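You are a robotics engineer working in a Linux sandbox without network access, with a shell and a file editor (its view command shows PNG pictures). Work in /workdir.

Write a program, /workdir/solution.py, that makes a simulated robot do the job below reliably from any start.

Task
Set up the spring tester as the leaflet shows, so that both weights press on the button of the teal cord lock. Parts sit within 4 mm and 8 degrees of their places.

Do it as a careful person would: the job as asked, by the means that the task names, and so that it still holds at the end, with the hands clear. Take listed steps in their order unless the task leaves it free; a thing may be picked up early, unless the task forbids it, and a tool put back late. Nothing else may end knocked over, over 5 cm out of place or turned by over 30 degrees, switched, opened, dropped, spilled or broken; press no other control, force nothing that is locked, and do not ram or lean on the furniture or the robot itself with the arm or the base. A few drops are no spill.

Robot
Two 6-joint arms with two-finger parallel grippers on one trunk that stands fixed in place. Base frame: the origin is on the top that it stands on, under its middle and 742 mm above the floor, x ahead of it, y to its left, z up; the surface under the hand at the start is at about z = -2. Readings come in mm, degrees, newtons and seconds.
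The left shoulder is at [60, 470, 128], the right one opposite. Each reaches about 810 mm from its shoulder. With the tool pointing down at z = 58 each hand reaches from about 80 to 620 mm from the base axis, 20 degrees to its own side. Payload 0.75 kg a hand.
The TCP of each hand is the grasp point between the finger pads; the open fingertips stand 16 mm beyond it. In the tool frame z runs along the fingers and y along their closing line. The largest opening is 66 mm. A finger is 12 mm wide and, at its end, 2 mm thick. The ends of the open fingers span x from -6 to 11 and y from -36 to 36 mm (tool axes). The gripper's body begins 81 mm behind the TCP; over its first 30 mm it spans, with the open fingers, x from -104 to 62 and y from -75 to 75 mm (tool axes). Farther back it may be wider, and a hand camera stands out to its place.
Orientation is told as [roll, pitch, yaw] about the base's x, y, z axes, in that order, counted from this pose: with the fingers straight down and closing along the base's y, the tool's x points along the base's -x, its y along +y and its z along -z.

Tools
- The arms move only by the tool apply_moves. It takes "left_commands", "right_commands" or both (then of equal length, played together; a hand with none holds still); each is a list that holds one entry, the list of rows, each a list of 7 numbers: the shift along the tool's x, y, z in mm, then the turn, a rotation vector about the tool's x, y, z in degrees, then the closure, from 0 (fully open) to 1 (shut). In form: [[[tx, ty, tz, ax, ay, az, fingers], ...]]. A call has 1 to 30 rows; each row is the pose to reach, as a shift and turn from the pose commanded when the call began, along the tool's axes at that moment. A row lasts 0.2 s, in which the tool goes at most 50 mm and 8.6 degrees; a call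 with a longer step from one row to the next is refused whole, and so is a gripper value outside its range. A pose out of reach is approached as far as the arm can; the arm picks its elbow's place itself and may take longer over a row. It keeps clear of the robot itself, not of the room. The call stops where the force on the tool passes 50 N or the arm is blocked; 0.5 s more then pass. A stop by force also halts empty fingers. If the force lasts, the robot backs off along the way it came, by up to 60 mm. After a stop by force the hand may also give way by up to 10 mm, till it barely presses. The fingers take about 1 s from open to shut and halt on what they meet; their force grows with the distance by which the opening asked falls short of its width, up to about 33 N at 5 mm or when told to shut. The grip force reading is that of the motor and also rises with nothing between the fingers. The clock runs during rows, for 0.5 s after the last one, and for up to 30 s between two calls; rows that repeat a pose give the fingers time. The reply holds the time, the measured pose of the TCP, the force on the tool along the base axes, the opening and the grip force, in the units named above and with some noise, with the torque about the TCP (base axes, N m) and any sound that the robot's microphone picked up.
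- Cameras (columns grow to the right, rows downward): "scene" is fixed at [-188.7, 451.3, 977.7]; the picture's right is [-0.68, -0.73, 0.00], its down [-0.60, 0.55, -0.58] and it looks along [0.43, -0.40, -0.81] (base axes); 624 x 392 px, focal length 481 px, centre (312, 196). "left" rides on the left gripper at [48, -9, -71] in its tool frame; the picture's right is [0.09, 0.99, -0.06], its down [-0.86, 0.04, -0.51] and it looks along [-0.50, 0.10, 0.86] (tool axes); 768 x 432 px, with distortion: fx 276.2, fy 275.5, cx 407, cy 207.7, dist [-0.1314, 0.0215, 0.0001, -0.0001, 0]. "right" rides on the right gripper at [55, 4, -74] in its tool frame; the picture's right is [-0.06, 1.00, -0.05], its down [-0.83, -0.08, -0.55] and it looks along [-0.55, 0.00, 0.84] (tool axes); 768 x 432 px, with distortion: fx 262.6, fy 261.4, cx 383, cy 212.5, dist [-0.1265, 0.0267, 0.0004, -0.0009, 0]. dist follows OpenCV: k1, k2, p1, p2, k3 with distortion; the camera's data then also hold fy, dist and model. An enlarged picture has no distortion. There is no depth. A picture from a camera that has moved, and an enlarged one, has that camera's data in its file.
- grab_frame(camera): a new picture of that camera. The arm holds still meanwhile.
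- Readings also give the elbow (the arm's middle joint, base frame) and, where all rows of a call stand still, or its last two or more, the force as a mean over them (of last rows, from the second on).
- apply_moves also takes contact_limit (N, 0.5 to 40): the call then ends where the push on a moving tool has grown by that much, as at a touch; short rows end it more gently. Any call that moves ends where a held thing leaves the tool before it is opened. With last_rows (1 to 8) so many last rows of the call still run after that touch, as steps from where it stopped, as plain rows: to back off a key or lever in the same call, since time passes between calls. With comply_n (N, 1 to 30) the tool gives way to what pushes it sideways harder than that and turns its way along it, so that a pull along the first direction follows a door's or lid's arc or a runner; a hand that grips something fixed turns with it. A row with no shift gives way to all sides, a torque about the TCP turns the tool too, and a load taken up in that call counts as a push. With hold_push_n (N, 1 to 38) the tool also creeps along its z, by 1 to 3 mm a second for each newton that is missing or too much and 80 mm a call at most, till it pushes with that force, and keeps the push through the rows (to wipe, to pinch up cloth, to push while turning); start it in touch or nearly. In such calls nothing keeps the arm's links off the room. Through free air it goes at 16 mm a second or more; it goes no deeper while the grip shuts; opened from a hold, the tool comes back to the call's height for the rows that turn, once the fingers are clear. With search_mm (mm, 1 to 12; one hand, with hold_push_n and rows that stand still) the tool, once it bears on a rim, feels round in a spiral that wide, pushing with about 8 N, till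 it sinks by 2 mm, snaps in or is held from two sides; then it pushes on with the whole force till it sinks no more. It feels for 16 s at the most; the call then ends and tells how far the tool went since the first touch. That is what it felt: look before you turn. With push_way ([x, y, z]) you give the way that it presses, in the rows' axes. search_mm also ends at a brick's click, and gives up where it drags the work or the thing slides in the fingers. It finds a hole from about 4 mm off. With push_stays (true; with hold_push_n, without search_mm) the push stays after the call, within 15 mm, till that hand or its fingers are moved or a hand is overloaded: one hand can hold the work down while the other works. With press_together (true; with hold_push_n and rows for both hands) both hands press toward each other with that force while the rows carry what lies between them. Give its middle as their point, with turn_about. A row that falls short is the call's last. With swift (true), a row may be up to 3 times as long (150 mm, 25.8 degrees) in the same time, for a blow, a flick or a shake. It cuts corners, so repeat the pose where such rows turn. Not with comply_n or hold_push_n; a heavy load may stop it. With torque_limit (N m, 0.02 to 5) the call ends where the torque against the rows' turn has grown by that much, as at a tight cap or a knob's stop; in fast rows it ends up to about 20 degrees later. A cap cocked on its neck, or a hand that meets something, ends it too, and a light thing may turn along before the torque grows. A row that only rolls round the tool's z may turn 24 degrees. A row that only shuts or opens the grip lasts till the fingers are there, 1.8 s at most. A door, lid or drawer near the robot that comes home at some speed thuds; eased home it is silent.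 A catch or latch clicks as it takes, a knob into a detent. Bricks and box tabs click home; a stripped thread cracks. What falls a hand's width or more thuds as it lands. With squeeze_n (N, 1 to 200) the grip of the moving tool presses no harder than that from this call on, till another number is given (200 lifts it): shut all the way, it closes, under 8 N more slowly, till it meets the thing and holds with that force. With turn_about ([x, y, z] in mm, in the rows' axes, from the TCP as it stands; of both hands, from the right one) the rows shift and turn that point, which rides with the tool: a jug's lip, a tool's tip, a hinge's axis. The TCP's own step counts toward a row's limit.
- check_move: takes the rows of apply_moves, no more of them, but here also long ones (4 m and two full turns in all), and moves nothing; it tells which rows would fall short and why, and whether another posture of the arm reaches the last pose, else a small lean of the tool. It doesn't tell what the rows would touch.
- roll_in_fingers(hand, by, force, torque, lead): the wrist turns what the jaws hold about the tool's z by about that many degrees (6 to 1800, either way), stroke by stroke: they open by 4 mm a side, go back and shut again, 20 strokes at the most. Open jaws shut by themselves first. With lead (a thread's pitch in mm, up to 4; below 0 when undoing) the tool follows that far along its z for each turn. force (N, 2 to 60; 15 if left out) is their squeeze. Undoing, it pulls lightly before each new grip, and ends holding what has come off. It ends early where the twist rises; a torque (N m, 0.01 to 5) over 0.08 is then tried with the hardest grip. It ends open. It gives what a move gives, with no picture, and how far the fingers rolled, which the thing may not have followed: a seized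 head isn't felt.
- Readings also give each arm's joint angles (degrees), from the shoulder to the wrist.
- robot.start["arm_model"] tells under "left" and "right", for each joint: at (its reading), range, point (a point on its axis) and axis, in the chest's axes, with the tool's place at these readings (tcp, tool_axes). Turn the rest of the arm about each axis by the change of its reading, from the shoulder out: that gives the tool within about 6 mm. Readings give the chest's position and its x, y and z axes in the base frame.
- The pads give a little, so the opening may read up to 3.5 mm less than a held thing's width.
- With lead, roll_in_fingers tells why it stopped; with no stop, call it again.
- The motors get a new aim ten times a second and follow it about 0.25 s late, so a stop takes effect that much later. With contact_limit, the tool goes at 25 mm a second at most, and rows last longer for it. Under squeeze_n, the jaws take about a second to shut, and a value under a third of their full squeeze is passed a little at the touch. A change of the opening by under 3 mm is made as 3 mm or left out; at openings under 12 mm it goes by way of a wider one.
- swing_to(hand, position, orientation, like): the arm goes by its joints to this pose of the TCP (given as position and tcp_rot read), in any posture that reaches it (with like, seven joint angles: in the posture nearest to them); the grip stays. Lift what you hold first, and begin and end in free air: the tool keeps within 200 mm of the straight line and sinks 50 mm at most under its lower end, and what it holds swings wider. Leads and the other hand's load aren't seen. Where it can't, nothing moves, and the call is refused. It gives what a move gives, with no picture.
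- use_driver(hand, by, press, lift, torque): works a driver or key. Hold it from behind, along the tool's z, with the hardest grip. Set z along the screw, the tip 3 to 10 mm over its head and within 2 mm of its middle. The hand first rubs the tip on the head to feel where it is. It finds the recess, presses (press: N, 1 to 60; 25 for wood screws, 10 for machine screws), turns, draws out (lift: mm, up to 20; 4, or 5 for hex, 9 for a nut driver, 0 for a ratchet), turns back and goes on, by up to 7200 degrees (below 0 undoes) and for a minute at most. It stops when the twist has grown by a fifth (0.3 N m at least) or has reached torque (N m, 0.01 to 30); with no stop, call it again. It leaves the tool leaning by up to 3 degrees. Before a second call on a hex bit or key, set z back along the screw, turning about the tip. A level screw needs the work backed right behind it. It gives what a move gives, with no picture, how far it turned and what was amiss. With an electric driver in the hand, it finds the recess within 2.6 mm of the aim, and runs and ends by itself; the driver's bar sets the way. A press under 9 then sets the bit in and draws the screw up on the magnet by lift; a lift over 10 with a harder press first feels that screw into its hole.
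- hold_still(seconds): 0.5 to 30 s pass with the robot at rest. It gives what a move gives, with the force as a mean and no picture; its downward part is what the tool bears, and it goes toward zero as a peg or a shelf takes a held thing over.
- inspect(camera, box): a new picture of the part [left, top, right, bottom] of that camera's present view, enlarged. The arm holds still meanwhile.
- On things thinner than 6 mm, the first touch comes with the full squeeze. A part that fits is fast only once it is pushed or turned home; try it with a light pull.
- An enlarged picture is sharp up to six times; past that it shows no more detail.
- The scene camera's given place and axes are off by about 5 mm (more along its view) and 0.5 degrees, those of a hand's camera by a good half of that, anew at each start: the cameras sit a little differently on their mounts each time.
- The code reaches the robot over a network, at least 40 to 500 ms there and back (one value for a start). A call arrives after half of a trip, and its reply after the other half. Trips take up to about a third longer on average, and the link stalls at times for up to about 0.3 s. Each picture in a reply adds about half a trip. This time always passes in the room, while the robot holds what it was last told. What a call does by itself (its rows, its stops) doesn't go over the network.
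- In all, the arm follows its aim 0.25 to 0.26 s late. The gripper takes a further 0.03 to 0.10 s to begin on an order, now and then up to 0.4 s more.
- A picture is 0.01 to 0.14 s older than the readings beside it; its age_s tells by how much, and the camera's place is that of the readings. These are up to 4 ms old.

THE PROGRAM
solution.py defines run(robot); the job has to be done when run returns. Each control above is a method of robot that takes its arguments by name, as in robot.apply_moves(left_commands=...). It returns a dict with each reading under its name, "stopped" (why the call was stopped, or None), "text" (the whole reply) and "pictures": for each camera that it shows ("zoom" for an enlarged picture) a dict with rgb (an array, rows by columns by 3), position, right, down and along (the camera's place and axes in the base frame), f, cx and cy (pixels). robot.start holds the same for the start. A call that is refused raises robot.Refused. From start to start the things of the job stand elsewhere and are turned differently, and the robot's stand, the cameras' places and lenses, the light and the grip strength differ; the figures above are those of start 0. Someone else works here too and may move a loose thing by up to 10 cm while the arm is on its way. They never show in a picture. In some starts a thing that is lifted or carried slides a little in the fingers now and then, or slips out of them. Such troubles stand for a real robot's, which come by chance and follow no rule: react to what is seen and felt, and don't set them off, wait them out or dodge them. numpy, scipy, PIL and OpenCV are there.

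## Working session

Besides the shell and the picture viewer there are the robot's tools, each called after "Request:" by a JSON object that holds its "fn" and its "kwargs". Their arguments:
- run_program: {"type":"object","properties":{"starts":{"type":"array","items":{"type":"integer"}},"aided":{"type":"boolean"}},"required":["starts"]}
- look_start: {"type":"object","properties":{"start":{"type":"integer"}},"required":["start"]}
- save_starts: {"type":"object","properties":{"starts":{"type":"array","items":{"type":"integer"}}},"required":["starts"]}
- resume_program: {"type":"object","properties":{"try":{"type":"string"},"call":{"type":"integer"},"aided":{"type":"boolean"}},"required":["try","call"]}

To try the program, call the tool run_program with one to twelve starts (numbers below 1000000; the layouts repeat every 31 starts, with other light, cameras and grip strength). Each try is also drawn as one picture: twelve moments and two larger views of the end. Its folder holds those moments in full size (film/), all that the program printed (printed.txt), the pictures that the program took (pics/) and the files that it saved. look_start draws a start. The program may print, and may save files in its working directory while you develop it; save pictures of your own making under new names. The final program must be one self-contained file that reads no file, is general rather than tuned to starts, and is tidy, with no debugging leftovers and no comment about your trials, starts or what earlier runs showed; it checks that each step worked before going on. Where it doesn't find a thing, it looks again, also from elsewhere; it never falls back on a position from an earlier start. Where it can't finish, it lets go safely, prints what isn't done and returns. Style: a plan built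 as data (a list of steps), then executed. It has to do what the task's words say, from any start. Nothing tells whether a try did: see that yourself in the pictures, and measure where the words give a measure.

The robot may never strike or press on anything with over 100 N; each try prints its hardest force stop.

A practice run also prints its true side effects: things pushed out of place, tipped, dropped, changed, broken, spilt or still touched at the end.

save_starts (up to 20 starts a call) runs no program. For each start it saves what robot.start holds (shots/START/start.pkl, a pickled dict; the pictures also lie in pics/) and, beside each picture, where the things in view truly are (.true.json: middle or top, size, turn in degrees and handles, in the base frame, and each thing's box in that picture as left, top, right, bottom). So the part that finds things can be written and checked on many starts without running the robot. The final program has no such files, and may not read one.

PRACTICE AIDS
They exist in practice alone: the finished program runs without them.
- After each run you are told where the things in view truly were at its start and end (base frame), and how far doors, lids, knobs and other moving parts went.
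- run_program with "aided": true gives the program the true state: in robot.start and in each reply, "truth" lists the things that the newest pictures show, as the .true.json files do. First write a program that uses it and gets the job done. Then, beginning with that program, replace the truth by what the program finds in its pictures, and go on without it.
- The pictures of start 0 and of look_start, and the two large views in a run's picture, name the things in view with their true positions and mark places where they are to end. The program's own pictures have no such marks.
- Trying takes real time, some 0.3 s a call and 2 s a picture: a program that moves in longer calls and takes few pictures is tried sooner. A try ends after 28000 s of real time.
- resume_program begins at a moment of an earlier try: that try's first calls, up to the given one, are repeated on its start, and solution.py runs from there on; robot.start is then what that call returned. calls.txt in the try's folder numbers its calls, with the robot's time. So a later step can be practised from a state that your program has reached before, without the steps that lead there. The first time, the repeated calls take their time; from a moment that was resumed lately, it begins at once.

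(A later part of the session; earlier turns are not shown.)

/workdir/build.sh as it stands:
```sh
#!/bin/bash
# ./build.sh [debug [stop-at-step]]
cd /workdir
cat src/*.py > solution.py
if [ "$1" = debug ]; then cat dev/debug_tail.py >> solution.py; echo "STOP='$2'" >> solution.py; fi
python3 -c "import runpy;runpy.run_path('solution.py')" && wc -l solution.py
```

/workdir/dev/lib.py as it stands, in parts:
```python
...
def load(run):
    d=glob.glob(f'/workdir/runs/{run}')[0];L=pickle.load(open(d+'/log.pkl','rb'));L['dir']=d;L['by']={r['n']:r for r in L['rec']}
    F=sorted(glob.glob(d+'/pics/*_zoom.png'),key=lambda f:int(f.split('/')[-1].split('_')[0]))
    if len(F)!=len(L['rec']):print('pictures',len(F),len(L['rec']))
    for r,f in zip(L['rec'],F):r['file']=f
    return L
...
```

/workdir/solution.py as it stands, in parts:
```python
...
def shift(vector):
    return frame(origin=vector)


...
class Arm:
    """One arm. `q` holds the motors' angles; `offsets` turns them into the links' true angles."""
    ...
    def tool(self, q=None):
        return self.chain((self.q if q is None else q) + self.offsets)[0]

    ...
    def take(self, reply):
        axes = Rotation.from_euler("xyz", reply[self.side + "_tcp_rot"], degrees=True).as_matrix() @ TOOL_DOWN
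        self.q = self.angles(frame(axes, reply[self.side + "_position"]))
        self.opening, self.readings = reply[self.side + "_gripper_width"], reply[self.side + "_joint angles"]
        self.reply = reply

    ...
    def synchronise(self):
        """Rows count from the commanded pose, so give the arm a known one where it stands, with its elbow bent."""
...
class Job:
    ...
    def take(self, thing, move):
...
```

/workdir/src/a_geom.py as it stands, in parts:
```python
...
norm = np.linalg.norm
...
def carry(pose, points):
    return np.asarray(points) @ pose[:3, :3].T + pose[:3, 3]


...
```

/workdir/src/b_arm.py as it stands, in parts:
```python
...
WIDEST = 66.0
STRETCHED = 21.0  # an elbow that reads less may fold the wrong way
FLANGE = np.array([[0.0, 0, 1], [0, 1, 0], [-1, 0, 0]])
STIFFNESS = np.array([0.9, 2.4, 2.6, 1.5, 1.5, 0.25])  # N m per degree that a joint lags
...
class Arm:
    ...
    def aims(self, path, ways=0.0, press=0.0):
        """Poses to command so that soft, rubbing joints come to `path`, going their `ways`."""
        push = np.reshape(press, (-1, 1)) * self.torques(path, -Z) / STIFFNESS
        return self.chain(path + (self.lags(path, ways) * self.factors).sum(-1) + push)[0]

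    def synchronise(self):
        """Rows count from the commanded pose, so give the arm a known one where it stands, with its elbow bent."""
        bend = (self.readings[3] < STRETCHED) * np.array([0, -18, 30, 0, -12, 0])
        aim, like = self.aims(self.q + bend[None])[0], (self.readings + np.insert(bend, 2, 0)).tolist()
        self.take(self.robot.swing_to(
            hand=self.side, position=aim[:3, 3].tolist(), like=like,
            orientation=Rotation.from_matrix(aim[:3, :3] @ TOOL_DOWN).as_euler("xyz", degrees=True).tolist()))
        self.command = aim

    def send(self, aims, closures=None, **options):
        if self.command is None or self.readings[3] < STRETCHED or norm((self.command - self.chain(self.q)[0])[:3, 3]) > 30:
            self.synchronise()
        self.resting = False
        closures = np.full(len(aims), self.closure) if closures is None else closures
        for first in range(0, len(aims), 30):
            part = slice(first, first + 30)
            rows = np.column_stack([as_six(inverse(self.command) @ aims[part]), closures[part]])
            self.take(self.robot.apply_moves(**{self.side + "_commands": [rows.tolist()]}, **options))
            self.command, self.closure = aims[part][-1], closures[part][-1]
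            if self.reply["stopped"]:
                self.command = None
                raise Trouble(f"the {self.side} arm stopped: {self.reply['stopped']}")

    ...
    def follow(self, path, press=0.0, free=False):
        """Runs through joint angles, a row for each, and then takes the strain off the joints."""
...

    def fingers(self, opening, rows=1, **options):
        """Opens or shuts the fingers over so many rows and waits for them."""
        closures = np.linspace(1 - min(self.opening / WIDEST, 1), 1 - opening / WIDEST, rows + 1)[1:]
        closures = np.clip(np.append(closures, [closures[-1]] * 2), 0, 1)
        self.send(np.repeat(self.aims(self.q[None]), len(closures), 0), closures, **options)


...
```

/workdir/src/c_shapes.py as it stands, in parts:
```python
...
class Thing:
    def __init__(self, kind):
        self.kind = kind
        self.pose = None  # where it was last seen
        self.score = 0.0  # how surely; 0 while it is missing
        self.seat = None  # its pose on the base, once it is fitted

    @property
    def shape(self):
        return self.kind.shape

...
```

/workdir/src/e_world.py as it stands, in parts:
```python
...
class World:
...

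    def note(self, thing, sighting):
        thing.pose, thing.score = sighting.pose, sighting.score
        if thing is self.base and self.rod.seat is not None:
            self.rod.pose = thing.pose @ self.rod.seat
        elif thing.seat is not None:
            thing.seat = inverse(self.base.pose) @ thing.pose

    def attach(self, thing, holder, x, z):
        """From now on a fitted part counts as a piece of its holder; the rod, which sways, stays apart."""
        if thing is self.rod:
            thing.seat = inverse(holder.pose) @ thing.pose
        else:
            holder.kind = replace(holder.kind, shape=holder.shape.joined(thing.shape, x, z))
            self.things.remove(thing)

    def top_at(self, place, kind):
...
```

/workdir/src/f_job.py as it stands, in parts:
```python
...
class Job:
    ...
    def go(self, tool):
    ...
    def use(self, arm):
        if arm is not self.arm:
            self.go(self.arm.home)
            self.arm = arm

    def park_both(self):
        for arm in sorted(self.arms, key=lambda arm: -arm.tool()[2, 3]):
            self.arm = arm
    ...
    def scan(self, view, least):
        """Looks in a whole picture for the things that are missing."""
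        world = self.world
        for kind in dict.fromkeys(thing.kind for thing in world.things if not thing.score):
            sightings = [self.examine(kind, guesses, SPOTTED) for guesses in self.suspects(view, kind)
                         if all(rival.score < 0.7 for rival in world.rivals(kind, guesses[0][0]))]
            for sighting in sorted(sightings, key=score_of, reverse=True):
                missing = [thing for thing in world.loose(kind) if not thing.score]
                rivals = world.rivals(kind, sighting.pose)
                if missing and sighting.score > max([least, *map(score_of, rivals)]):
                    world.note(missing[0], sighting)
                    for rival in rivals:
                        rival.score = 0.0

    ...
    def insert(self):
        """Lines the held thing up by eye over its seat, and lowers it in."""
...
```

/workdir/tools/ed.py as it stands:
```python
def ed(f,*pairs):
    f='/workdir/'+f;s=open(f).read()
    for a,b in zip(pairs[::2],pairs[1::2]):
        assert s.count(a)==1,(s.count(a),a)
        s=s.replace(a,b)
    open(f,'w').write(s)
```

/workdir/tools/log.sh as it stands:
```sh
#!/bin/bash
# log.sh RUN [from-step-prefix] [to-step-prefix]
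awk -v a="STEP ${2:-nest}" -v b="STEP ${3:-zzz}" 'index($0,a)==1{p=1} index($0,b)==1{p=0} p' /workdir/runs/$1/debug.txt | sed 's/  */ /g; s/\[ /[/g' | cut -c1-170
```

```bash
cd /workdir && head -12 runs/019_start32/debug.txt | cut -c1-150; head -12 runs/019_start32/calls.txt; python3 - <<'E'
import pickle,numpy as np
np.set_printoptions(suppress=True,precision=1,linewidth=200)
L=pickle.load(open('runs/019_start32/log.pkl','rb'))
for m in L['mot'][:4]:
    print(m['n'],m['side'],m['q0'],m['q1']);print(m['aims'][::4])
E
cat dev/lib.py
```

```text
STEP raise both hands call 0 t 0.0 cpu 0
  go 2 left [320. 423. 330.] [-10. -94.  75.   0. 109. -10.] off [ 0.3  1.8 -0. ]
   !! 4 stopped in row 28 (right hand): the arm was blocked; the commanded pose is now the measured one []
  TROUBLE 4 the right arm stopped: stopped in row 28 (right hand): the arm was blocked; the commanded pose is now the measured one
  go 5 left [320. 423. 330.] [-10. -94.  75.  -0. 108. -10.] off [ 1.5  1.6 -0.1]
   !! 7 stopped in row 21 (right hand): the arm was blocked; the commanded pose is now the measured one []
  TROUBLE 7 the right arm stopped: stopped in row 21 (right hand): the arm was blocked; the commanded pose is now the measured one
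  go 8 left [320. 423. 330.] [-10. -94.  75.  -0. 108. -10.] off [ 1.7  1.3 -0.3]
  go 10 right [ 320. -423.  330.] [ 10. -94.  75.  -0. 109.  10.] off [0.7 0.2 1.2]
STEP measure the arms against the base call 10 t 28.3 cpu 0
  go 11 right [204. -37. 273.] [ 72. -65.  52.  -2.  93.  12.] off [ 1.2  0.4 -0.4]
   examine 14 base 0.75 at [215.3  87.8  12.4] z[ 0.03 -0.04  1.  ] err [-16.7   5.8   8.4]
1 0.9 s swing_to
2 2.8 s apply_moves
3 4.3 s swing_to
4 11.2 s apply_moves
5 12.7 s apply_moves
6 14.5 s swing_to
7 20.1 s apply_moves
8 21.6 s apply_moves
9 23.5 s swing_to
10 28.3 s apply_moves
11 33.7 s apply_moves
12 34.9 s hold_still
2 left [-17.6 -93.3  86.5  -0.   97.9 -17.6] [ -9.9 -93.8  75.1   0.  108.6 -10.1]
[[-16.3 -94.3  83.8   0.1  99.6 -16.2]
 [-10.  -94.6  73.9   0.  108.9  -9.9]]
5 left [ -9.9 -93.8  75.1   0.  108.6 -10.1] [ -9.8 -93.8  75.   -0.  108.3 -10. ]
[[-10.4 -93.8  73.9   0.  108.9 -10.5]]
8 left [ -9.8 -93.8  75.   -0.  108.3 -10. ] [ -9.9 -93.8  75.1  -0.  108.2 -10.1]
[[-10.5 -93.7  73.9  -0.  108.8 -10.6]]
10 right [ 44.4 -38.8   8.4   0.2 117.9  44.4] [ 10.4 -93.7  74.6  -0.2 108.7  10.2]
[[ 44.4 -41.2   9.1   0.1 117.3  44.1]
 [ 42.6 -50.1  24.    0.1 111.5  42.5]
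 [ 30.7 -66.4  42.6  -0.  110.4  30.6]
 [ 17.7 -84.1  62.8  -0.1 109.3  17.6]
 [ 10.3 -94.2  74.3  -0.  108.6  10.2]]
import glob,pickle,json,sys,time
for _f in sorted(glob.glob('/workdir/src/*.py')): exec(compile(open(_f).read(),_f,'exec'))
np.set_printoptions(suppress=True,precision=2,linewidth=200)
from PIL import Image
def sv(name,ims,cols=1,scale=1):
    h=max(i.shape[0] for i in ims);w=max(i.shape[1] for i in ims)
    M=np.zeros((h*((len(ims)+cols-1)//cols),w*cols,3),np.uint8)
    for k,i in enumerate(ims):M[k//cols*h:k//cols*h+i.shape[0],k%cols*w:k%cols*w+i.shape[1]]=i
    if scale!=1:M=cv2.resize(M,None,fx=scale,fy=scale,interpolation=cv2.INTER_AREA)
    Image.fromarray(M).save(name)
def crop(v,shape,pose,size=400,txt='',blockers=(),gamma=.65,dots=True):
    c=v.project(carry(pose,shape.corners));m=(c.min(0)+c.max(0))/2;h=min((c.max(0)-c.min(0)).max()*.58+3,450)
    k=size/2/h;M=np.array([[k,0,size/2-k*m[0]],[0,k,size/2-k*m[1]]])
    im=cv2.warpAffine((255*(v.image/255)**gamma).astype('u1'),M,(size,size),flags=cv2.INTER_CUBIC)
    if dots:
        p,n,_=v.outline(shape,pose,blockers)
        for u in (v.project(carry(pose,p))-m)*k+size/2: cv2.circle(im,tuple(np.round(u*16).astype(int).tolist()),10,(255,0,255),-1,cv2.LINE_AA,4)
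    cv2.putText(im,txt,(3,14),0,.45,(255,255,0),1,cv2.LINE_AA)
    return im
KIND={k.name:k for k in(BASE,RACK,BRIDGE,WEIGHT,ROD,NEST,POST,LOCK)}
SH={'tester base':BASE,'brass nest':NEST,'cord lock':LOCK,'tester post':POST,'guide bridge':BRIDGE,'push rod':ROD,'ring weight':WEIGHT,'tester rack':RACK}
SH={k:v.shape for k,v in SH.items()}
def true_pose(x,truth=()):
    sh=SH[x['name']]
    if x['name']=='cord lock':
        b=[t for t in truth if t['name']=='teal lock button']
        ax=-unit(np.array(b[0]['axis'])) if b else -turn(Z*x['yaw'])[:,0]
        return frame(swing(Z,ax),np.array(x['centre'])-8*ax)
    return frame(turn(Z*x['yaw']),np.array(x['centre'])-sh.middle[2]*Z)
def level(shape,pose): return shift(carry(pose,shape.middle))

def load(run):
    d=glob.glob(f'/workdir/runs/{run}')[0];L=pickle.load(open(d+'/log.pkl','rb'));L['dir']=d;L['by']={r['n']:r for r in L['rec']}
    F=sorted(glob.glob(d+'/pics/*_zoom.png'),key=lambda f:int(f.split('/')[-1].split('_')[0]))
    if len(F)!=len(L['rec']):print('pictures',len(F),len(L['rec']))
    for r,f in zip(L['rec'],F):r['file']=f
    return L
def view_of(L,n):
    r=L['by'][n];p=dict(r['pic']);p['rgb']=np.array(Image.open(r['file']).convert('RGB'))
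    return View(p,r['camera'],(finger_shape(r['opening']),r['tool']),r['greens'] if 'greens' in r else [r['green']]),r
def blockers_of(f): return [(KIND[k].shape if isinstance(k,str) else Shape(*k),p) for k,p in f['blockers']]
def kind_of(f): return replace(KIND[f['kind']],shape=Shape(*f['shape'])) if 'shape' in f else KIND[f['kind']]
class Fake:
    def __init__(s,start): s.start=start
def job_of(L):
    j=Job(Fake(L['start']));w=j.world;S=L['survey']
    for a,(o,m) in zip(j.arms,L['cal']):
        a.offsets,a.mount=o,m;a.q=a.solve(frame(TOOL_DOWN,(320,.9*a.shoulder[1],330)))
    for t,(n,p,s) in zip(w.things,S['things']):t.pose,t.score=p,s
    w.seen,w.bare,w.room,w.leaflets,w.table,w.clutter_height=S['seen'],S['bare'],S['room'].astype(float),S['leaflets'],S['table'],42.
    return j
```

```bash
cd /workdir && ./build.sh && cat >> solution.py <<'E'
def run(robot):
    a=Arm(robot,'right')
    def show(t):print(t,a.reply['time_s'],a.readings,a.q.round(1),a.tool()[:3,3].round(1),a.reply['stopped'])
    a.synchronise();print(a.command[:3,3]);print(a.reply['text'][:600]);show('sync')
    a.take(robot.hold_still(seconds=1));show('hold')
    for k in range(3):
        a.take(robot.apply_moves(right_commands=[[[0,0,-5*i,0,0,0,0] for i in range(1,3)]]));show('up')
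    for k in range(3):
        a.take(robot.apply_moves(right_commands=[[[0,-10*i,0,0,0,0,0] for i in range(1,3)]]));show('in')
E
```

```text
1392 solution.py
```

Request:
{"fn": "run_program", "kwargs": {"starts": [32], "aided": true}}

```text
start 32: the program ran to its end; ended at 10 s after 8 calls; force stops 0; side effects: none; picture: runs/020_start32/film.png
truly, at the start (base frame, mm): tester base middle [232.0, 82.0, 4.0], turned -88.0 degrees; brass nest middle [156.0, 240.0, 3.0], turned -152.0 degrees; cord lock middle [289.0, 91.0, 1.0], turned -42.0 degrees; tester post middle [275.0, 329.0, 37.0], turned -178.0 degrees; tester post middle [324.0, 320.0, 37.0], turned 37.0 degrees; guide bridge middle [362.0, 151.0, 2.0], turned -108.0 degrees; push rod middle [429.0, 281.0, 41.0], turned 118.0 degrees; ring weight middle [357.0, -87.0, 4.0], turned 7.0 degrees; ring weight middle [446.0, 79.0, 4.0], turned -110.0 degrees; teal lock button middle [280.0, 98.0, 1.0], slid to -0.0 (shut 0.0, open 4.0); tester rack middle [291.0, 283.0, 6.0], turned -101.0 degrees; leaflet middle [607.0, 73.0, 128.0], turned -94.0 degrees; large lock barrel middle [189.0, -300.0, 21.0], turned -94.0 degrees; large lock barrel middle [171.0, -334.0, 21.0], turned -154.0 degrees; barrel rack middle [171.0, -334.0, 4.0], turned -119.0 degrees; large lock barrel middle [153.0, -367.0, 21.0], turned -109.0 degrees
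truly, at the end (base frame, mm): tester base middle [232.0, 82.0, 4.0], turned -88.0 degrees; brass nest middle [156.0, 240.0, 3.0], turned -152.0 degrees; cord lock middle [289.0, 91.0, 1.0], turned -42.0 degrees; tester post middle [275.0, 329.0, 37.0], turned -178.0 degrees; tester post middle [324.0, 320.0, 37.0], turned 37.0 degrees; guide bridge middle [362.0, 151.0, 2.0], turned -108.0 degrees; push rod middle [429.0, 281.0, 41.0], turned 118.0 degrees; ring weight middle [357.0, -87.0, 4.0], turned 7.0 degrees; ring weight middle [446.0, 79.0, 4.0], turned -110.0 degrees; teal lock button middle [280.0, 98.0, 1.0], slid to -0.0 (shut 0.0, open 4.0); tester rack middle [291.0, 283.0, 6.0], turned -101.0 degrees; leaflet middle [607.0, 73.0, 128.0], turned -94.0 degrees; large lock barrel middle [189.0, -300.0, 21.0], turned -94.0 degrees; large lock barrel middle [171.0, -334.0, 21.0], turned -154.0 degrees; barrel rack middle [171.0, -334.0, 4.0], turned -119.0 degrees; large lock barrel middle [153.0, -367.0, 21.0], turned -109.0 degrees
truly, parts that move: teal lock button slides from 0 (shut) to 4 (open) mm: -0 at the start, -0 to -0 on the way, -0 at the end
[272.15601936 -15.21426719 231.44740031]
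time_s: 1.4
left_position: [323.3, 386.1, 268.9]
left_tcp_rot: [0.3, 1.1, -0.1]
left_ft_force: [1.4, -1.1, 0.7]
left_moment: [0.06, 0.11, 0.01]
left_gripper_width: 66.0
left_finger_force: 0.0
left_joint angles: [17.7, -14.5, 0.0, 97.8, 0.0, 97.9, 17.5]
left_elbow: [42.9, 475.0, 432.9]
right_position: [278.8, -1.2, 221.6]
right_tcp_rot: [-2.7, 1.4, 0.6]
right_ft_force: [4.3, 6.4, 4.7]
right_moment: [0.09, 0.01, 0.03]
right_gripper_width: 66.0
right_finger_force: 0.0
right_joint angles: [64.9, 54.3, 0.0, 2.1, 0.2, 126.7, 64.4]
right_elbow: [178.0, -217.9, 255.0]
chest position: [-0.1, -0.0, 128.
sync 1.4 [64.9, 54.3, 0.0, 2.1, 0.2, 126.7, 64.4] [ 6.490e+01 -3.360e+01  9.200e+00  1.000e-01  1.174e+02  6.430e+01] [278.8  -1.2 221.6] None
hold 3.1 [64.9, 54.3, 0.0, 2.1, 0.2, 126.7, 64.4] [ 6.490e+01 -3.360e+01  9.100e+00  1.000e-01  1.175e+02  6.430e+01] [278.8  -1.2 221.7] None
up 4.3 [64.9, 54.2, 0.0, 2.1, 0.2, 126.7, 64.4] [ 6.490e+01 -3.350e+01  9.000e+00  1.000e-01  1.175e+02  6.430e+01] [278.8  -1.2 221.8] None
up 5.4 [64.9, 54.2, 0.0, 2.1, 0.2, 126.7, 64.4] [ 6.490e+01 -3.350e+01  9.000e+00  1.000e-01  1.176e+02  6.430e+01] [278.9  -1.3 221.9] None
up 6.5 [64.9, 52.3, 0.0, 2.0, 0.2, 126.7, 64.4] [ 6.490e+01 -3.520e+01  8.500e+00  1.000e-01  1.178e+02  6.430e+01] [277.6  -4.4 239.2] None
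in 7.6 [64.9, 52.3, 0.0, 2.0, 0.2, 126.7, 64.4] [ 64.9 -35.5   9.    0.2 117.5  64.4] [277.5  -4.4 239.4] None
in 8.7 [63.4, 51.6, 0.0, 2.0, 0.1, 126.8, 62.9] [ 63.4 -35.9   8.4   0.  117.9  62.9] [288.9 -11.6 246.4] None
in 9.9 [63.4, 51.6, 0.0, 2.0, 0.1, 126.8, 62.9] [ 63.4 -35.9   8.4   0.  117.9  62.9] [288.9 -11.6 246.4] None
```

```bash
cd /workdir && python3 - <<'E'
exec(open('/workdir/tools/ed.py').read())
ed('src/b_arm.py','np.array([0, -18, 30, 0, -12, 0])','np.array([0, -40, 60, 0, -20, 0])')
E
./build.sh && cat >> solution.py <<'E'
def run(robot):
    np.set_printoptions(suppress=True)
    a=Arm(robot,'right')
    def show(t):print(t,a.reply['time_s'],a.readings,a.q.round(1),a.tool()[:3,3].round(1),a.reply['stopped'])
    for k in range(3):
        a.synchronise();print(a.command[:3,3]);show('sync')
E
```

```text
1392 solution.py
```

Request:
{"fn": "run_program", "kwargs": {"starts": [32], "aided": true}}

```text
start 32: the program ran to its end; ended at 4 s after 3 calls; force stops 0; side effects: none; picture: runs/021_start32/film.png
truly, at the start (base frame, mm): tester base middle [232.0, 82.0, 4.0], turned -88.0 degrees; brass nest middle [156.0, 240.0, 3.0], turned -152.0 degrees; cord lock middle [289.0, 91.0, 1.0], turned -42.0 degrees; tester post middle [275.0, 329.0, 37.0], turned -178.0 degrees; tester post middle [324.0, 320.0, 37.0], turned 37.0 degrees; guide bridge middle [362.0, 151.0, 2.0], turned -108.0 degrees; push rod middle [429.0, 281.0, 41.0], turned 118.0 degrees; ring weight middle [357.0, -87.0, 4.0], turned 7.0 degrees; ring weight middle [446.0, 79.0, 4.0], turned -110.0 degrees; teal lock button middle [280.0, 98.0, 1.0], slid to -0.0 (shut 0.0, open 4.0); tester rack middle [291.0, 283.0, 6.0], turned -101.0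 degrees; leaflet middle [607.0, 73.0, 128.0], turned -94.0 degrees; large lock barrel middle [189.0, -300.0, 21.0], turned -94.0 degrees; large lock barrel middle [171.0, -334.0, 21.0], turned -154.0 degrees; barrel rack middle [171.0, -334.0, 4.0], turned -119.0 degrees; large lock barrel middle [153.0, -367.0, 21.0], turned -109.0 degrees
truly, at the end (base frame, mm): tester base middle [232.0, 82.0, 4.0], turned -88.0 degrees; brass nest middle [156.0, 240.0, 3.0], turned -152.0 degrees; cord lock middle [289.0, 91.0, 1.0], turned -42.0 degrees; tester post middle [275.0, 329.0, 37.0], turned -178.0 degrees; tester post middle [324.0, 320.0, 37.0], turned 37.0 degrees; guide bridge middle [362.0, 151.0, 2.0], turned -108.0 degrees; push rod middle [429.0, 281.0, 41.0], turned 118.0 degrees; ring weight middle [357.0, -87.0, 4.0], turned 7.0 degrees; ring weight middle [446.0, 79.0, 4.0], turned -110.0 degrees; teal lock button middle [280.0, 98.0, 1.0], slid to -0.0 (shut 0.0, open 4.0); tester rack middle [291.0, 283.0, 6.0], turned -101.0 degrees; leaflet middle [607.0, 73.0, 128.0], turned -94.0 degrees; large lock barrel middle [189.0, -300.0, 21.0], turned -94.0 degrees; large lock barrel middle [171.0, -334.0, 21.0], turned -154.0 degrees; barrel rack middle [171.0, -334.0, 4.0], turned -119.0 degrees; large lock barrel middle [153.0, -367.0, 21.0], turned -109.0 degrees
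truly, parts that move: teal lock button slides from 0 (shut) to 4 (open) mm: -0 at the start, -0 to -0 on the way, -0 at the end
[234.83574385 -94.99029876 252.70951407]
sync 2.0 [64.9, 53.7, 0.0, 2.1, 0.2, 126.7, 64.4] [ 64.9 -34.2   9.1   0.  117.5  64.3] [278.4  -2.2 227.1] None
[ 217.99106066 -131.49754185  257.18076626]
sync 3.1 [64.9, 53.7, 0.0, 2.1, 0.2, 126.7, 64.4] [ 64.9 -34.2   9.1   0.  117.5  64.3] [278.4  -2.2 227.1] None
[ 217.99106066 -131.49754185  257.18076626]
sync 4.0 [64.9, 53.7, 0.0, 2.1, 0.2, 126.7, 64.4] [ 64.9 -34.2   9.1   0.  117.5  64.3] [278.4  -2.2 227.1] None
```

```bash
cd /workdir && python3 - <<'E'
exec(open('/workdir/tools/ed.py').read())
ed('src/b_arm.py','''        """Rows count from the commanded pose, so give the arm a known one where it stands, with its elbow bent."""
        bend = (self.readings[3] < STRETCHED) * np.array([0, -40, 60, 0, -20, 0])
        aim, like = self.aims(self.q + bend[None])[0], (self.readings + np.insert(bend, 2, 0)).tolist()
''','''        """Rows count from the commanded pose, so give the arm a known one where it stands."""
        aim = self.aims(self.q[None])[0]
''','like=like,','like=self.readings,',' or self.readings[3] < STRETCHED or',' or',
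'''    def fingers(self''','''    def bend_elbow(self):
        """A stretched elbow may fold the wrong way; tipping the hand past the wrist's stop folds it the right way."""
        if self.q[2] < 10:
            self.send(self.aims(np.linspace(self.q, [*self.q[:4], 142, self.q[5]], 16)))
            self.synchronise()

    def fingers(self''','''STRETCHED = 21.0  # an elbow that reads less may fold the wrong way
''','')
ed('src/f_job.py','''            self.arm = arm
            self.go(arm.home)
''','''            self.arm = arm
            arm.bend_elbow()
            self.go(arm.home)
''')
E
./build.sh && cat >> solution.py <<'E'
def run(robot):
    np.set_printoptions(suppress=True)
    a=Arm(robot,'right');q0=a.q
    def show(t):print(t,a.reply['time_s'],a.readings,a.q.round(1),a.tool()[:3,3].round(1),a.reply['stopped'],a.reply['right_ft_force'])
    for k in range(3):
        try:
            a.send(a.aims(np.linspace(a.q, [*a.q[:4], 142, a.q[5]], 16)));show('tipped')
            a.synchronise();show('sync')
        except Trouble as t:print(t);show('trouble')
        try:
            a.send(a.aims(np.linspace(a.q,q0,10)));show('back')
            a.send(np.array([shift(d*np.array([.4,.9,.3]))@a.command for d in (5,10,15,10,5,0,-5,-10)]));show('back')
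        except Trouble as t:print(t);show('trouble')
E
```

```text
1397 solution.py
```

Request:
{"fn": "run_program", "kwargs": {"starts": [32], "aided": true}}

```text
start 32: the program ran to its end; ended at 20 s after 13 calls; force stops 0; side effects: none; picture: runs/022_start32/film.png
truly, at the start (base frame, mm): tester base middle [232.0, 82.0, 4.0], turned -88.0 degrees; brass nest middle [156.0, 240.0, 3.0], turned -152.0 degrees; cord lock middle [289.0, 91.0, 1.0], turned -42.0 degrees; tester post middle [275.0, 329.0, 37.0], turned -178.0 degrees; tester post middle [324.0, 320.0, 37.0], turned 37.0 degrees; guide bridge middle [362.0, 151.0, 2.0], turned -108.0 degrees; push rod middle [429.0, 281.0, 41.0], turned 118.0 degrees; ring weight middle [357.0, -87.0, 4.0], turned 7.0 degrees; ring weight middle [446.0, 79.0, 4.0], turned -110.0 degrees; teal lock button middle [280.0, 98.0, 1.0], slid to -0.0 (shut 0.0, open 4.0); tester rack middle [291.0, 283.0, 6.0], turned -101.0 degrees; leaflet middle [607.0, 73.0, 128.0], turned -94.0 degrees; large lock barrel middle [189.0, -300.0, 21.0], turned -94.0 degrees; large lock barrel middle [171.0, -334.0, 21.0], turned -154.0 degrees; barrel rack middle [171.0, -334.0, 4.0], turned -119.0 degrees; large lock barrel middle [153.0, -367.0, 21.0], turned -109.0 degrees
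truly, at the end (base frame, mm): tester base middle [232.0, 82.0, 4.0], turned -88.0 degrees; brass nest middle [156.0, 240.0, 3.0], turned -152.0 degrees; cord lock middle [289.0, 91.0, 1.0], turned -42.0 degrees; tester post middle [275.0, 329.0, 37.0], turned -178.0 degrees; tester post middle [324.0, 320.0, 37.0], turned 37.0 degrees; guide bridge middle [362.0, 151.0, 2.0], turned -108.0 degrees; push rod middle [429.0, 281.0, 41.0], turned 118.0 degrees; ring weight middle [357.0, -87.0, 4.0], turned 7.0 degrees; ring weight middle [446.0, 79.0, 4.0], turned -110.0 degrees; teal lock button middle [280.0, 98.0, 1.0], slid to -0.0 (shut 0.0, open 4.0); tester rack middle [291.0, 283.0, 6.0], turned -101.0 degrees; leaflet middle [607.0, 73.0, 128.0], turned -94.0 degrees; large lock barrel middle [189.0, -300.0, 21.0], turned -94.0 degrees; large lock barrel middle [171.0, -334.0, 21.0], turned -154.0 degrees; barrel rack middle [171.0, -334.0, 4.0], turned -119.0 degrees; large lock barrel middle [153.0, -367.0, 21.0], turned -109.0 degrees
truly, parts that move: teal lock button slides from 0 (shut) to 4 (open) mm: -0 at the start, -0 to -0 on the way, -0 at the end
tipped 3.8 [65.0, 46.2, 0.0, 24.5, 0.3, 125.2, 64.2] [ 65.  -32.4  13.1   0.3 125.3  64.3] [265.  -29.2 199.1] None [7.8, 16.0, 4.8]
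sync 4.8 [65.0, 46.1, 0.0, 24.6, 0.3, 125.2, 64.2] [ 65.  -32.7  13.4   0.3 125.1  64.3] [264.9 -29.4 200.5] None [-4.8, -10.9, -4.3]
back 7.5 [65.0, 50.6, 0.0, 13.5, 0.2, 117.4, 64.3] [ 65.  -27.9   1.8   0.2 117.6  64.3] [285.6  14.4 203.4] None [-2.2, -3.4, 0.7]
back 8.4 [65.0, 50.7, 0.0, 13.4, 0.2, 117.3, 64.3] [ 65.  -28.5   2.9   0.2 116.9  64.3] [285.8  14.9 203.6] None [-0.8, -2.2, 1.7]
tipped 9.3 [65.0, 50.1, 0.0, 14.5, 0.2, 116.7, 64.3] [ 65.  -27.    0.    0.2 118.3  64.3] [285.9  15.3 203.3] None [-1.2, -4.3, -0.7]
sync 10.3 [65.0, 49.8, 0.0, 15.1, 0.2, 116.4, 64.3] [ 65.  -28.8   3.6   0.2 116.5  64.3] [285.8  15.  203.2] None [-0.9, -2.0, -1.0]
back 13.0 [65.0, 48.2, 0.0, 20.6, 0.2, 113.1, 64.2] [ 65.  -30.4   9.1   0.2 113.3  64.3] [286.3  16.2 192.3] None [6.3, 14.3, 2.9]
back 13.9 [65.0, 48.1, 0.0, 18.5, 0.2, 114.4, 64.3] [ 64.9 -30.6   7.1   0.2 114.5  64.2] [285.9  14.9 203.5] None [-4.4, -8.9, -3.1]
tipped 14.8 [65.0, 48.6, 0.0, 17.4, 0.2, 115.0, 64.3] [ 65.  -30.    5.8   0.1 115.1  64.3] [285.8  15.2 204.2] None [-4.3, -8.8, -2.3]
sync 15.8 [65.0, 49.2, 0.0, 15.4, 0.2, 116.1, 64.3] [ 65.  -29.8   4.5   0.2 115.9  64.3] [285.7  14.5 208.3] None [-1.6, -6.1, -1.4]
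back 18.5 [65.0, 49.3, 0.0, 16.0, 0.2, 115.9, 64.3] [ 65.  -28.8   3.4   0.2 116.6  64.3] [285.7  14.8 204.3] None [-3.5, -6.7, -1.4]
back 19.4 [65.0, 49.3, 0.0, 16.0, 0.2, 115.9, 64.3] [ 65.  -28.7   3.1   0.2 116.8  64.3] [285.7  14.8 204.4] None [-3.8, -7.1, -1.2]
```

```bash
cd /workdir && python3 - <<'E'
exec(open('/workdir/tools/ed.py').read())
ed('src/b_arm.py','''        """A stretched elbow may fold the wrong way; tipping the hand past the wrist's stop folds it the right way."""
        if self.q[2] < 10:
            self.send(self.aims(np.linspace(self.q, [*self.q[:4], 142, self.q[5]], 16)))
            self.synchronise()
''','''        """A stretched elbow may fold the wrong way, but not while the wrist is at its stop."""
        if self.q[2] < 10:
            tipped = np.array([*self.q[:4], 126, self.q[5]])
            self.follow(np.vstack([np.linspace(self.q, tipped, 8), np.linspace(tipped, tipped + (0, -18, 30, 0, 0, 0), 12)]))
''')
ed('src/c_shapes.py','''        self.seat = None  # its pose on the base, once it is fitted
''','''        self.seat = None  # its pose on the base, once it is fitted
        self.bears = []  # the kind and the place of each part that is fitted to it
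''')
ed('src/e_world.py','''            self.things.remove(thing)
''','''            holder.bears.append((thing.kind, thing.shape.middle + (x, 0, z)))
            self.things.remove(thing)
''','''    def note(self''','''    def is_fitted(self, kind, pose):
        """Whether what is seen at a pose is a part that has been fitted already."""
        return any(fitted is kind and norm(carry(holder.pose, place) - carry(pose, kind.shape.middle)) < 12
                   for holder in self.things for fitted, place in holder.bears)

    def note(self''')
ed('src/f_job.py','''                if missing and sighting.score > max([least, *map(score_of, rivals)]):''',
'''                if missing and sighting.score > max([least, *map(score_of, rivals)]) and not world.is_fitted(kind, sighting.pose):''')
E
tools/log.sh 019_start73 "nest" "first post" | grep -v "examine.* 0\.[0-3]" | cut -c1-170 | head -70
```

```text
STEP nest into the base's pocket call 164 t 318.2 cpu 60
 plan nest left 0.9 lean 8.0 [-85. -36. 52. 6. 68. -41.] None 0.4 s
 go 166 left [125. -82. 50.] [-85. -37. 50. 5. 72. -40.] off [0.1 0.4 1.3]
 sight 168 nest True 0.76 [-0.79 1.15 0.07 0.09 0.07 0. ] at [123.8 -80.4 5.4] z[0. -0. 1.] err [-0.2 -0.4 -0.6]
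 plan nest left 0.7 lean 7.0 [-85. -36. 53. 6. 68. -41.] None 0.4 s
 settle 1 [0.85 -0.4 1.2 ] [-0.02 -0.05 0.05]
 line 170 [0.68 1.58 1.41] [-0.3, 10.3, 0.1]
 settle 6 [-0.12 -0.22 -1.88] [0.05 0.01 0.08]
 grip 182 4 0.78 [0.07 0.12 -0.1 0.1 0.04 -0.01] 23.0 at [123.3 -79.6 30.4] z[0. -0. 1.] err [-0.7 -0.6 -0.6]
 FAULT nest 9 14 [262. -80. 111.]
 TROUBLE 183 injected drop
 SEEK nest
 go 187 left [178. -2. 266.] [-79. -55. 39. 8. 100. -46.] off [-0.3 -0.5 -0.5]
 examine 190 nest 0.46 at [253.7 -73.1 22.4] z[-0. -0. 1.] err [70.7 -20.1 16.4]
 plan nest left 13.2 lean 52.0 [-90. -48. 96. 90. 34. -120.] (array([72.34, 155.66, 9.39]), array([0.71, -0.71, 0. ])) 5.2 s
 go 194 left [175. -47. 47.] [-90. -53. 95. 83. 34. -111.] off [-0.3 -2.1 2.5]
 sight 196 nest True 0.83 [-0.15 0.62 0.18 -0.18 0.13 0.01] at [181.9 -53.4 5.7] z[-0. 0. -1.] err [-1.1 -0.4 -0.3]
 plan nest left 12.6 lean 52.0 [-90. -49. 96. 91. 34. -120.] (array([72.34, 155.66, 9.39]), array([0.71, -0.71, 0. ])) 5.7 s
 settle 2 [-0.59 -0.77 -0.29] [-0.01 0.03 -0.11]
 line 199 [-0.21 -1.05 1.77] [1.1, -0.1, -0.5]
 settle 1 [-0.11 -0.34 1.06] [-0.13 0.05 -0.03]
 grip 205 4 0.78 [-0.46 -0.29 0.16 0.2 -0.25 -0.28] 23.0 at [181.5 -52.5 37.1] z[-0. 0. -1.] err [-0.5 0.5 -0.9]
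 TROUBLE 205 the left arm has no clear way
 go 208 left [84. 144. 49.] [-75. -54. 88. -17. 90. -24.] off [0.9 -0.7 0.8]
 grip 210 4 0.82 [0.13 0.02 0.28 -0.02 1.36 0.02] 23.0 at [78.8 149.5 39.9] z[-0.71 0.71 0.02] err [-0.2 -0.5 -0.1]
 line 211 [1.19 -0.41 0.85] [0.6, -0.2, -0.4]
 line 212 [0.09 -0.81 0.55] [1.1, -2.8, -1.7]
 line 213 [-0.21 -0.41 0.94] [-0.8, 2.5, -1.1]
 line 214 [-0.4 0.38 1.74] [-1.4, 4.3, 0.6]
 line 215 [0.2 0.98 0.63] [-1.4, 2.6, -1.5]
 line 216 [0.4 0.18 1.33] [-0.6, 2.1, -0.8]
 line 217 [0.41 -0.02 3.73] [0.7, -2.5, 2.5]
 line 218 [0.61 -0.13 5.94] [0.9, 0.1, 8.0]
 TROUBLE 220 the nest can't reach its seat as it is held
 plan nest left 7.5 lean 53.0 [-117. -70. 137. 89. 50. -148.] (array([168. , 24. , -2.61]), array([0., 0., 1.])) 5.9 s
 go 223 left [70. 159. 55.] [-117. -78. 136. 81. 51. -137.] off [-0.8 0. -0.9]
 sight 225 nest True 0.81 [0.14 0.29 -0.17 0.05 0.05 -0.19] at [78.7 150.1 9.6] z[-0.71 0.71 -0. ] err [-0.3 0.1 -0.4]
 plan nest left 6.8 lean 53.0 [-117. -71. 137. 89. 49. -148.] (array([168. , 24. , -2.61]), array([0., 0., 1.])) 5.8 s
 settle 0 [-0.94 -0.28 -0.73] [-0.21 0.17 0.49]
 line 226 [0.87 1.37 -0.6 ] [1.9, 2.2, -1.1]
 settle 2 [0.48 0.17 -0.5 ] [0.02 -0.09 -0.25]
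 grip 234 4 0.71 [-0.61 -1.37 0.25 -0.15 -0. -0.12] 22.7 at [78. 150.8 42.2] z[-0.71 0.71 0.01] err [-0. -0.2 -0.8]
 go 236 left [160. 16. 48.] [-88. -33. 51. 26. 100. 46.] off [-1.6 -1.2 1.1]
 grip 238 4 0.73 [0.01 0.02 -0.01 -0.12 -0.3 -0.1 ] 22.7 at [166.4 22.7 36.5] z[0.01 0.01 1. ] err [-0.6 -0.3 -0.5]
 line 239 [-1.26 0.18 0.68] [0.8, 3.9, -1.0]
 line 240 [-0.96 -0.42 0.58] [0.8, 0.7, -2.1]
 line 241 [-1.27 -0.42 1.78] [0.1, 8.7, -0.6]
 line 242 [-0.97 -0.42 0.68] [-0.2, -1.0, -0.8]
 line 243 [-0.67 -0.72 0.08] [0.4, -2.9, -0.9]
 line 244 [-0.47 -0.32 1.78] [0.3, 8.7, -1.4]
 line 245 [0.03 -1.22 3.28] [0.2, 2.3, 0.5]
 line 246 [0.13 -1.32 5.68] [-0.4, -10.4, 3.5]
 plan nest right 1.0 lean 7.0 [77. -47. 72. 2. 58. 4.] None 0.5 s
 go 250 left [320. 423. 330.] [-10. -94. 75. 0. 109. -9.] off [0.1 -0.7 0. ]
 go 252 right [168. 24. 50.] [76. -49. 71. 2. 62. 4.] off [1.9 -1.5 0. ]
 sight 254 nest True 0.79 [-0.35 -1.27 0.22 0.02 0.14 -0.02] at [167.8 21.3 5.8] z[-0. 0.01 1. ] err [-0.2 -1.7 -0.2]
 plan nest right 0.6 lean 7.0 [76. -47. 73. 2. 58. 4.] None 0.5 s
 settle 1 [0.42 0.02 0.67] [0. 0.13 -0.15]
 line 256 [-0.58 0.13 0.1 ] [-0.4, 0.2, -0.5]
 settle 0 [-0.58 0.13 0.1 ] [0.01 -0.19 0.11]
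 grip 261 4 0.75 [-0.79 0.31 0.08 0.01 -0.08 0.01] 22.7 at [167.7 22.3 32.7] z[-0. 0.01 1. ] err [-0.3 -1.7 -0.3]
 go 262 right [262. -78. 56.] [62. -61. 89. 1. 55. 9.] off [0.3 0.8 0.1]
 sight 264 base True 0.77 [0.03 0.06 0.9 -0.16 0.28 -0.05] at [261.2 -78.8 7.3] z[0. 0. 1.] err [0.2 -0.8 0.3]
 grip 265 4 0.78 [0.07 0.02 -0.18 -0.08 -0.11 0.01] 22.7 at [261.5 -78.1 38.7] z[-0. -0. 1.] err [-0.5 -1.1 -0.3]
 line 266 [-1.06 -0.83 -0.8 ] [-3.1, -4.8, -0.9]
 line 267 [-0.44 0.62 -1.16] [1.5, 2.2, -1.2]
 sight 269 base True 0.79 [-0.05 -0.13 -0.01 -0. -0.01 0.01] at [261.2 -78.9 7.3] z[0. 0. 1.] err [0.2 -0.9 0.3]
 grip 270 4 0.78 [-0.02 -0. 0.09 0.01 0.02 -0. ] 22.7 at [260.9 -78.1 28.1] z[0.01 0. 1. ] err [-0.1 -1.1 0.1]
 settle 3 [-0.19 0.2 -0.52] [0.12 0.01 0.15]
 line 274 [-0.46 -1.98 -0.59] [-0.4, 0.7, -1.5]
```

```bash
cd /workdir && tools/log.sh 019_start73 "cord" "first post" | grep -v "examine.* 0\.[0-2]\| line \|settle" | cut -c1-150 | head -70
```

```text
STEP cord lock into the nest, button up call 283 t 560.3 cpu 102
 plan cord lock right 9.6 lean 44.0 [43. -23. 40. 27. 110. -145.] (array([114. , -120. , -2.61]), array([0., 0., 1.])) 10.7 s
 go 286 right [332. -99. 39.] [43. -25. 39. 27. 113. -143.] off [-0.5 -0.2 -0.8]
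 sight 288 cord lock True 0.78 [-0.07 -0.44 4.27 -0.06 0.31 0.21] at [318.5 -101.7 3.4] z[0.98 0.18 0.01] err [-0.5 -0.7 -0.6]
 sight 289 base True 0.68 [-1.22 1.2 -0.53 -0.17 -0.35 0.16] at [260.3 -77.8 6.5] z[-0. 0.01 1. ] err [-0.7 0.2 -0.5]
 plan cord lock right 7.4 lean 44.0 [43. -23. 40. 27. 111. -144.] (array([114. , -120. , -2.61]), array([0., 0., 1.])) 10.9 s
 grip 297 4 0.82 [-1.08 -1.01 -2.56 -0.38 -0.25 -0.6 ] 9.8 at [320. -100.7 31. ] z[0.98 0.19 0.01] err [-0. -0.7 -0. ]
 FAULT cord lock 13 42 [295. -75. 131.]
 TROUBLE 298 injected drop
 SEEK cord lock
 go 302 right [334. -100. 270.] [48. -54. 36. 13. 110. -96.] off [2.4 -0.3 -0.6]
 plan cord lock right 25.8 lean 1.0 [39. -51. 88. 33. 69. -38.] (array([105.83, -128.17, 2.69]), array([0.71, 0.71, 0. ])) 11.4 s
 go 308 right [299. -145. 40.] [39. -54. 87. 32. 72. -35.] off [1. 1. 0.2]
 sight 310 cord lock True 0.72 [1.22 0.86 3.35 -0.35 0.17 0.47] at [290.1 -148.1 3. ] z[0.43 0.9 0. ] err [0.1 -1.1 -1. ]
 sight 311 base True 0.76 [1.15 -0.26 0.06 0.44 0.47 -0.18] at [261.4 -78.1 6.6] z[0.01 -0. 1. ] err [0.4 -0.1 -0.4]
 plan cord lock right 17.5 lean -25.0 [45. -33. 58. 18. 103. -27.] (array([132. , 96. , -2.61]), array([0., 0., 1.])) 11.4 s
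 go 312 right [302. -137. 40.] [45. -35. 57. 19. 106. -26.] off [0.9 -0.4 -0. ]
 sight 314 cord lock True 0.61 [-0.28 0.1 -0.58 -0.28 0.13 -0.11] at [289.8 -148. 2.4] z[0.43 0.9 -0. ] err [-0.2 -1. -1.6]
 sight 315 base True 0.79 [-0.99 0.04 -0.96 1.31 0.47 -0.56] at [260.3 -77.9 5.6] z[0.01 -0.02 1. ] err [-0.7 0.1 -1.4]
 plan cord lock right 16.0 lean -0.0 [39. -51. 87. 32. 70. -37.] (array([105.83, -128.17, 2.69]), array([0.71, 0.71, 0. ])) 11.3 s
 go 316 right [300. -144. 42.] [39. -54. 86. 31. 74. -35.] off [-0.2 -1.1 0.6]
 sight 318 cord lock True 0.75 [0.02 -0.51 0.89 -0.09 0.04 0.33] at [289.8 -148.5 3.3] z[0.43 0.9 -0. ] err [-0.2 -1.5 -0.7]
 sight 319 base True 0.78 [0.52 -0.25 0.98 -1.2 -0.32 0.64] at [260.9 -78.3 6.6] z[0.01 -0. 1. ] err [-0.1 -0.3 -0.4]
 plan cord lock right 16.3 lean -26.0 [46. -32. 58. 18. 104. -27.] (array([132. , 96. , -2.61]), array([0., 0., 1.])) 10.6 s
 go 320 right [301. -137. 40.] [45. -35. 57. 18. 107. -26.] off [0.3 -1.7 0.9]
 sight 322 cord lock True 0.64 [0.14 0.58 -0.8 -0.01 0.01 -0.25] at [289.9 -147.9 2.5] z[0.43 0.9 -0. ] err [-0.1 -0.9 -1.5]
 sight 323 base True 0.8 [-0.52 0.3 -0.91 1.32 0.5 -0.61] at [260.3 -77.8 5.7] z[0.02 -0.03 1. ] err [-0.7 0.2 -1.3]
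 plan cord lock right 15.8 lean -0.0 [39. -51. 87. 32. 70. -37.] (array([105.83, -128.17, 2.69]), array([0.71, 0.71, 0. ])) 10.8 s
 go 324 right [300. -144. 42.] [40. -54. 86. 31. 74. -34.] off [-0.5 1.4 -0.8]
 sight 326 cord lock True 0.76 [0.27 -0.25 0.68 -0.04 0.02 0.22] at [290.2 -148.2 3.2] z[0.43 0.9 -0.01] err [0.2 -1.2 -0.8]
 sight 327 base True 0.77 [0.81 0.1 0.7 -1.19 -0.47 0.63] at [261.2 -77.9 6.4] z[0.01 -0.01 1. ] err [0.2 0.1 -0.6]
 plan cord lock right 16.3 lean -26.0 [46. -32. 57. 18. 104. -27.] (array([132. , 96. , -2.61]), array([0., 0., 1.])) 11.2 s
 go 328 right [302. -137. 40.] [46. -35. 57. 18. 107. -25.] off [-0.3 -0.7 -0.2]
 sight 330 cord lock True 0.61 [-0.28 0.33 -0.92 -0.08 0.04 -0.17] at [289.9 -147.9 2.3] z[0.43 0.9 -0.01] err [-0.1 -0.9 -1.7]
 sight 331 base True 0.79 [-0.65 -0.02 -0.83 1.12 0.37 -0.65] at [260.5 -77.8 5.6] z[0.02 -0.02 1. ] err [-0.5 0.2 -1.4]
 plan cord lock right 16.3 lean -0.0 [39. -51. 87. 32. 70. -37.] (array([105.83, -128.17, 2.69]), array([0.71, 0.71, 0. ])) 10.0 s
 go 332 right [300. -143. 42.] [39. -54. 85. 31. 74. -34.] off [1.4 1.5 -0.3]
 sight 334 cord lock True 0.69 [0.34 -0.63 1.37 -0.06 0.03 0.25] at [290.3 -148.5 3.7] z[0.43 0.9 -0.01] err [0.3 -1.5 -0.3]
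 sight 335 base True 0.76 [0.67 -0.15 0.99 -1.22 -0.47 0.62] at [261.2 -78. 6.6] z[0.01 -0. 1. ] err [0.2 -0. -0.4]
 TROUBLE 335 the cord lock is not where it is seen from afar
 plan cord lock right 15.2 lean -26.0 [46. -32. 57. 18. 104. -26.] (array([132. , 96. , -2.61]), array([0., 0., 1.])) 10.1 s
 go 337 right [302. -137. 41.] [45. -35. 56. 19. 107. -26.] off [0.2 -0.4 1.6]
 sight 339 cord lock True 0.7 [-0.28 0.55 -1.19 -0.12 0.06 -0.09] at [290. -147.9 2.5] z[0.43 0.9 -0.01] err [-0. -0.9 -1.5]
 sight 340 base True 0.79 [-0.72 0.1 -0.93 1.31 0.53 -0.67] at [260.4 -77.8 5.6] z[0.02 -0.03 1. ] err [-0.6 0.2 -1.4]
 plan cord lock right 16.2 lean -26.0 [46. -32. 57. 18. 104. -26.] (array([132. , 96. , -2.61]), array([0., 0., 1.])) 10.9 s
 !! 349 stopped in row 7 (right hand): the held thing left the tool; the commanded pose is now the measured one []
 TROUBLE 349 the right arm stopped: stopped in row 7 (right hand): the held thing left the tool; the commanded pose is now the measured one
 plan cord lock right 16.7 lean 1.0 [39. -52. 88. 32. 70. 143.] (array([176.17, 32.17, 2.69]), array([-0.71, -0.71, 0. ])) 10.7 s
 go 354 right [298. -149. 42.] [39. -54. 87. 31. 74. 145.] off [-0.5 0.4 -3.6]
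 sight 356 cord lock False -0.37 [-2.37 4.51 -0.54 0.12 -0.04 5.56] at [286.1 -144.6 -1.4] z[0.34 0.94 -0.01] err [-11.9 70.4 -5.4]
 SEEK cord lock
 go 358 right [241. -100. 270.] [68. -66. 55. -7. 103. 98.] off [-2.3 3.1 -2.2]
 examine 361 cord lock -0.22 at [257.6 -70.8 23.7] z[0.01 -0.02 1. ] err [-40.4 144.2 19.7]
 plan cord lock left inf lean 44.0 [-82. 21. 0. 134. 106. -103.] None 10.1 s
 TROUBLE 362 no hand can get at the cord lock
 SEEK cord lock
 go 363 right [227. -148. 270.] [67. -80. 73. -6. 94. 68.] off [-1.5 1.6 -3.2]
 examine 366 cord lock -0.22 at [260.4 -86.9 23.4] z[0.01 -0.06 1. ] err [-37.6 128.1 19.4]
 plan cord lock left inf lean 45.0 [-82. 21. 0. 133. 106. -104.] None 10.1 s
 TROUBLE 367 no hand can get at the cord lock
 SEEK cord lock
 go 368 right [240. -197. 270.] [59. -91. 85. -2. 88. 31.] off [-1. 1. -2.6]
 examine 371 cord lock -0.15 at [264.7 -88.6 21.7] z[0.02 -0.03 1. ] err [-33.3 126.4 17.7]
 plan cord lock left inf lean 45.0 [-83. 21. 0. 133. 106. -103.] None 10.2 s
 TROUBLE 372 no hand can get at the cord lock
 SEEK cord lock
 go 373 right [200. -234. 270.] [58. -101. 94. 3. 88. 0.] off [-0.4 -0.1 -0.8]
 examine 376 cord lock -0.19 at [262.8 -93. 23.9] z[0.02 -0.03 1. ] err [-35.2 122. 19.9]
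 plan cord lock left inf lean 45.0 [-83. 21. 0. 133. 106. -103.] None 10.0 s
 TROUBLE 377 no hand can get at the cord lock
```

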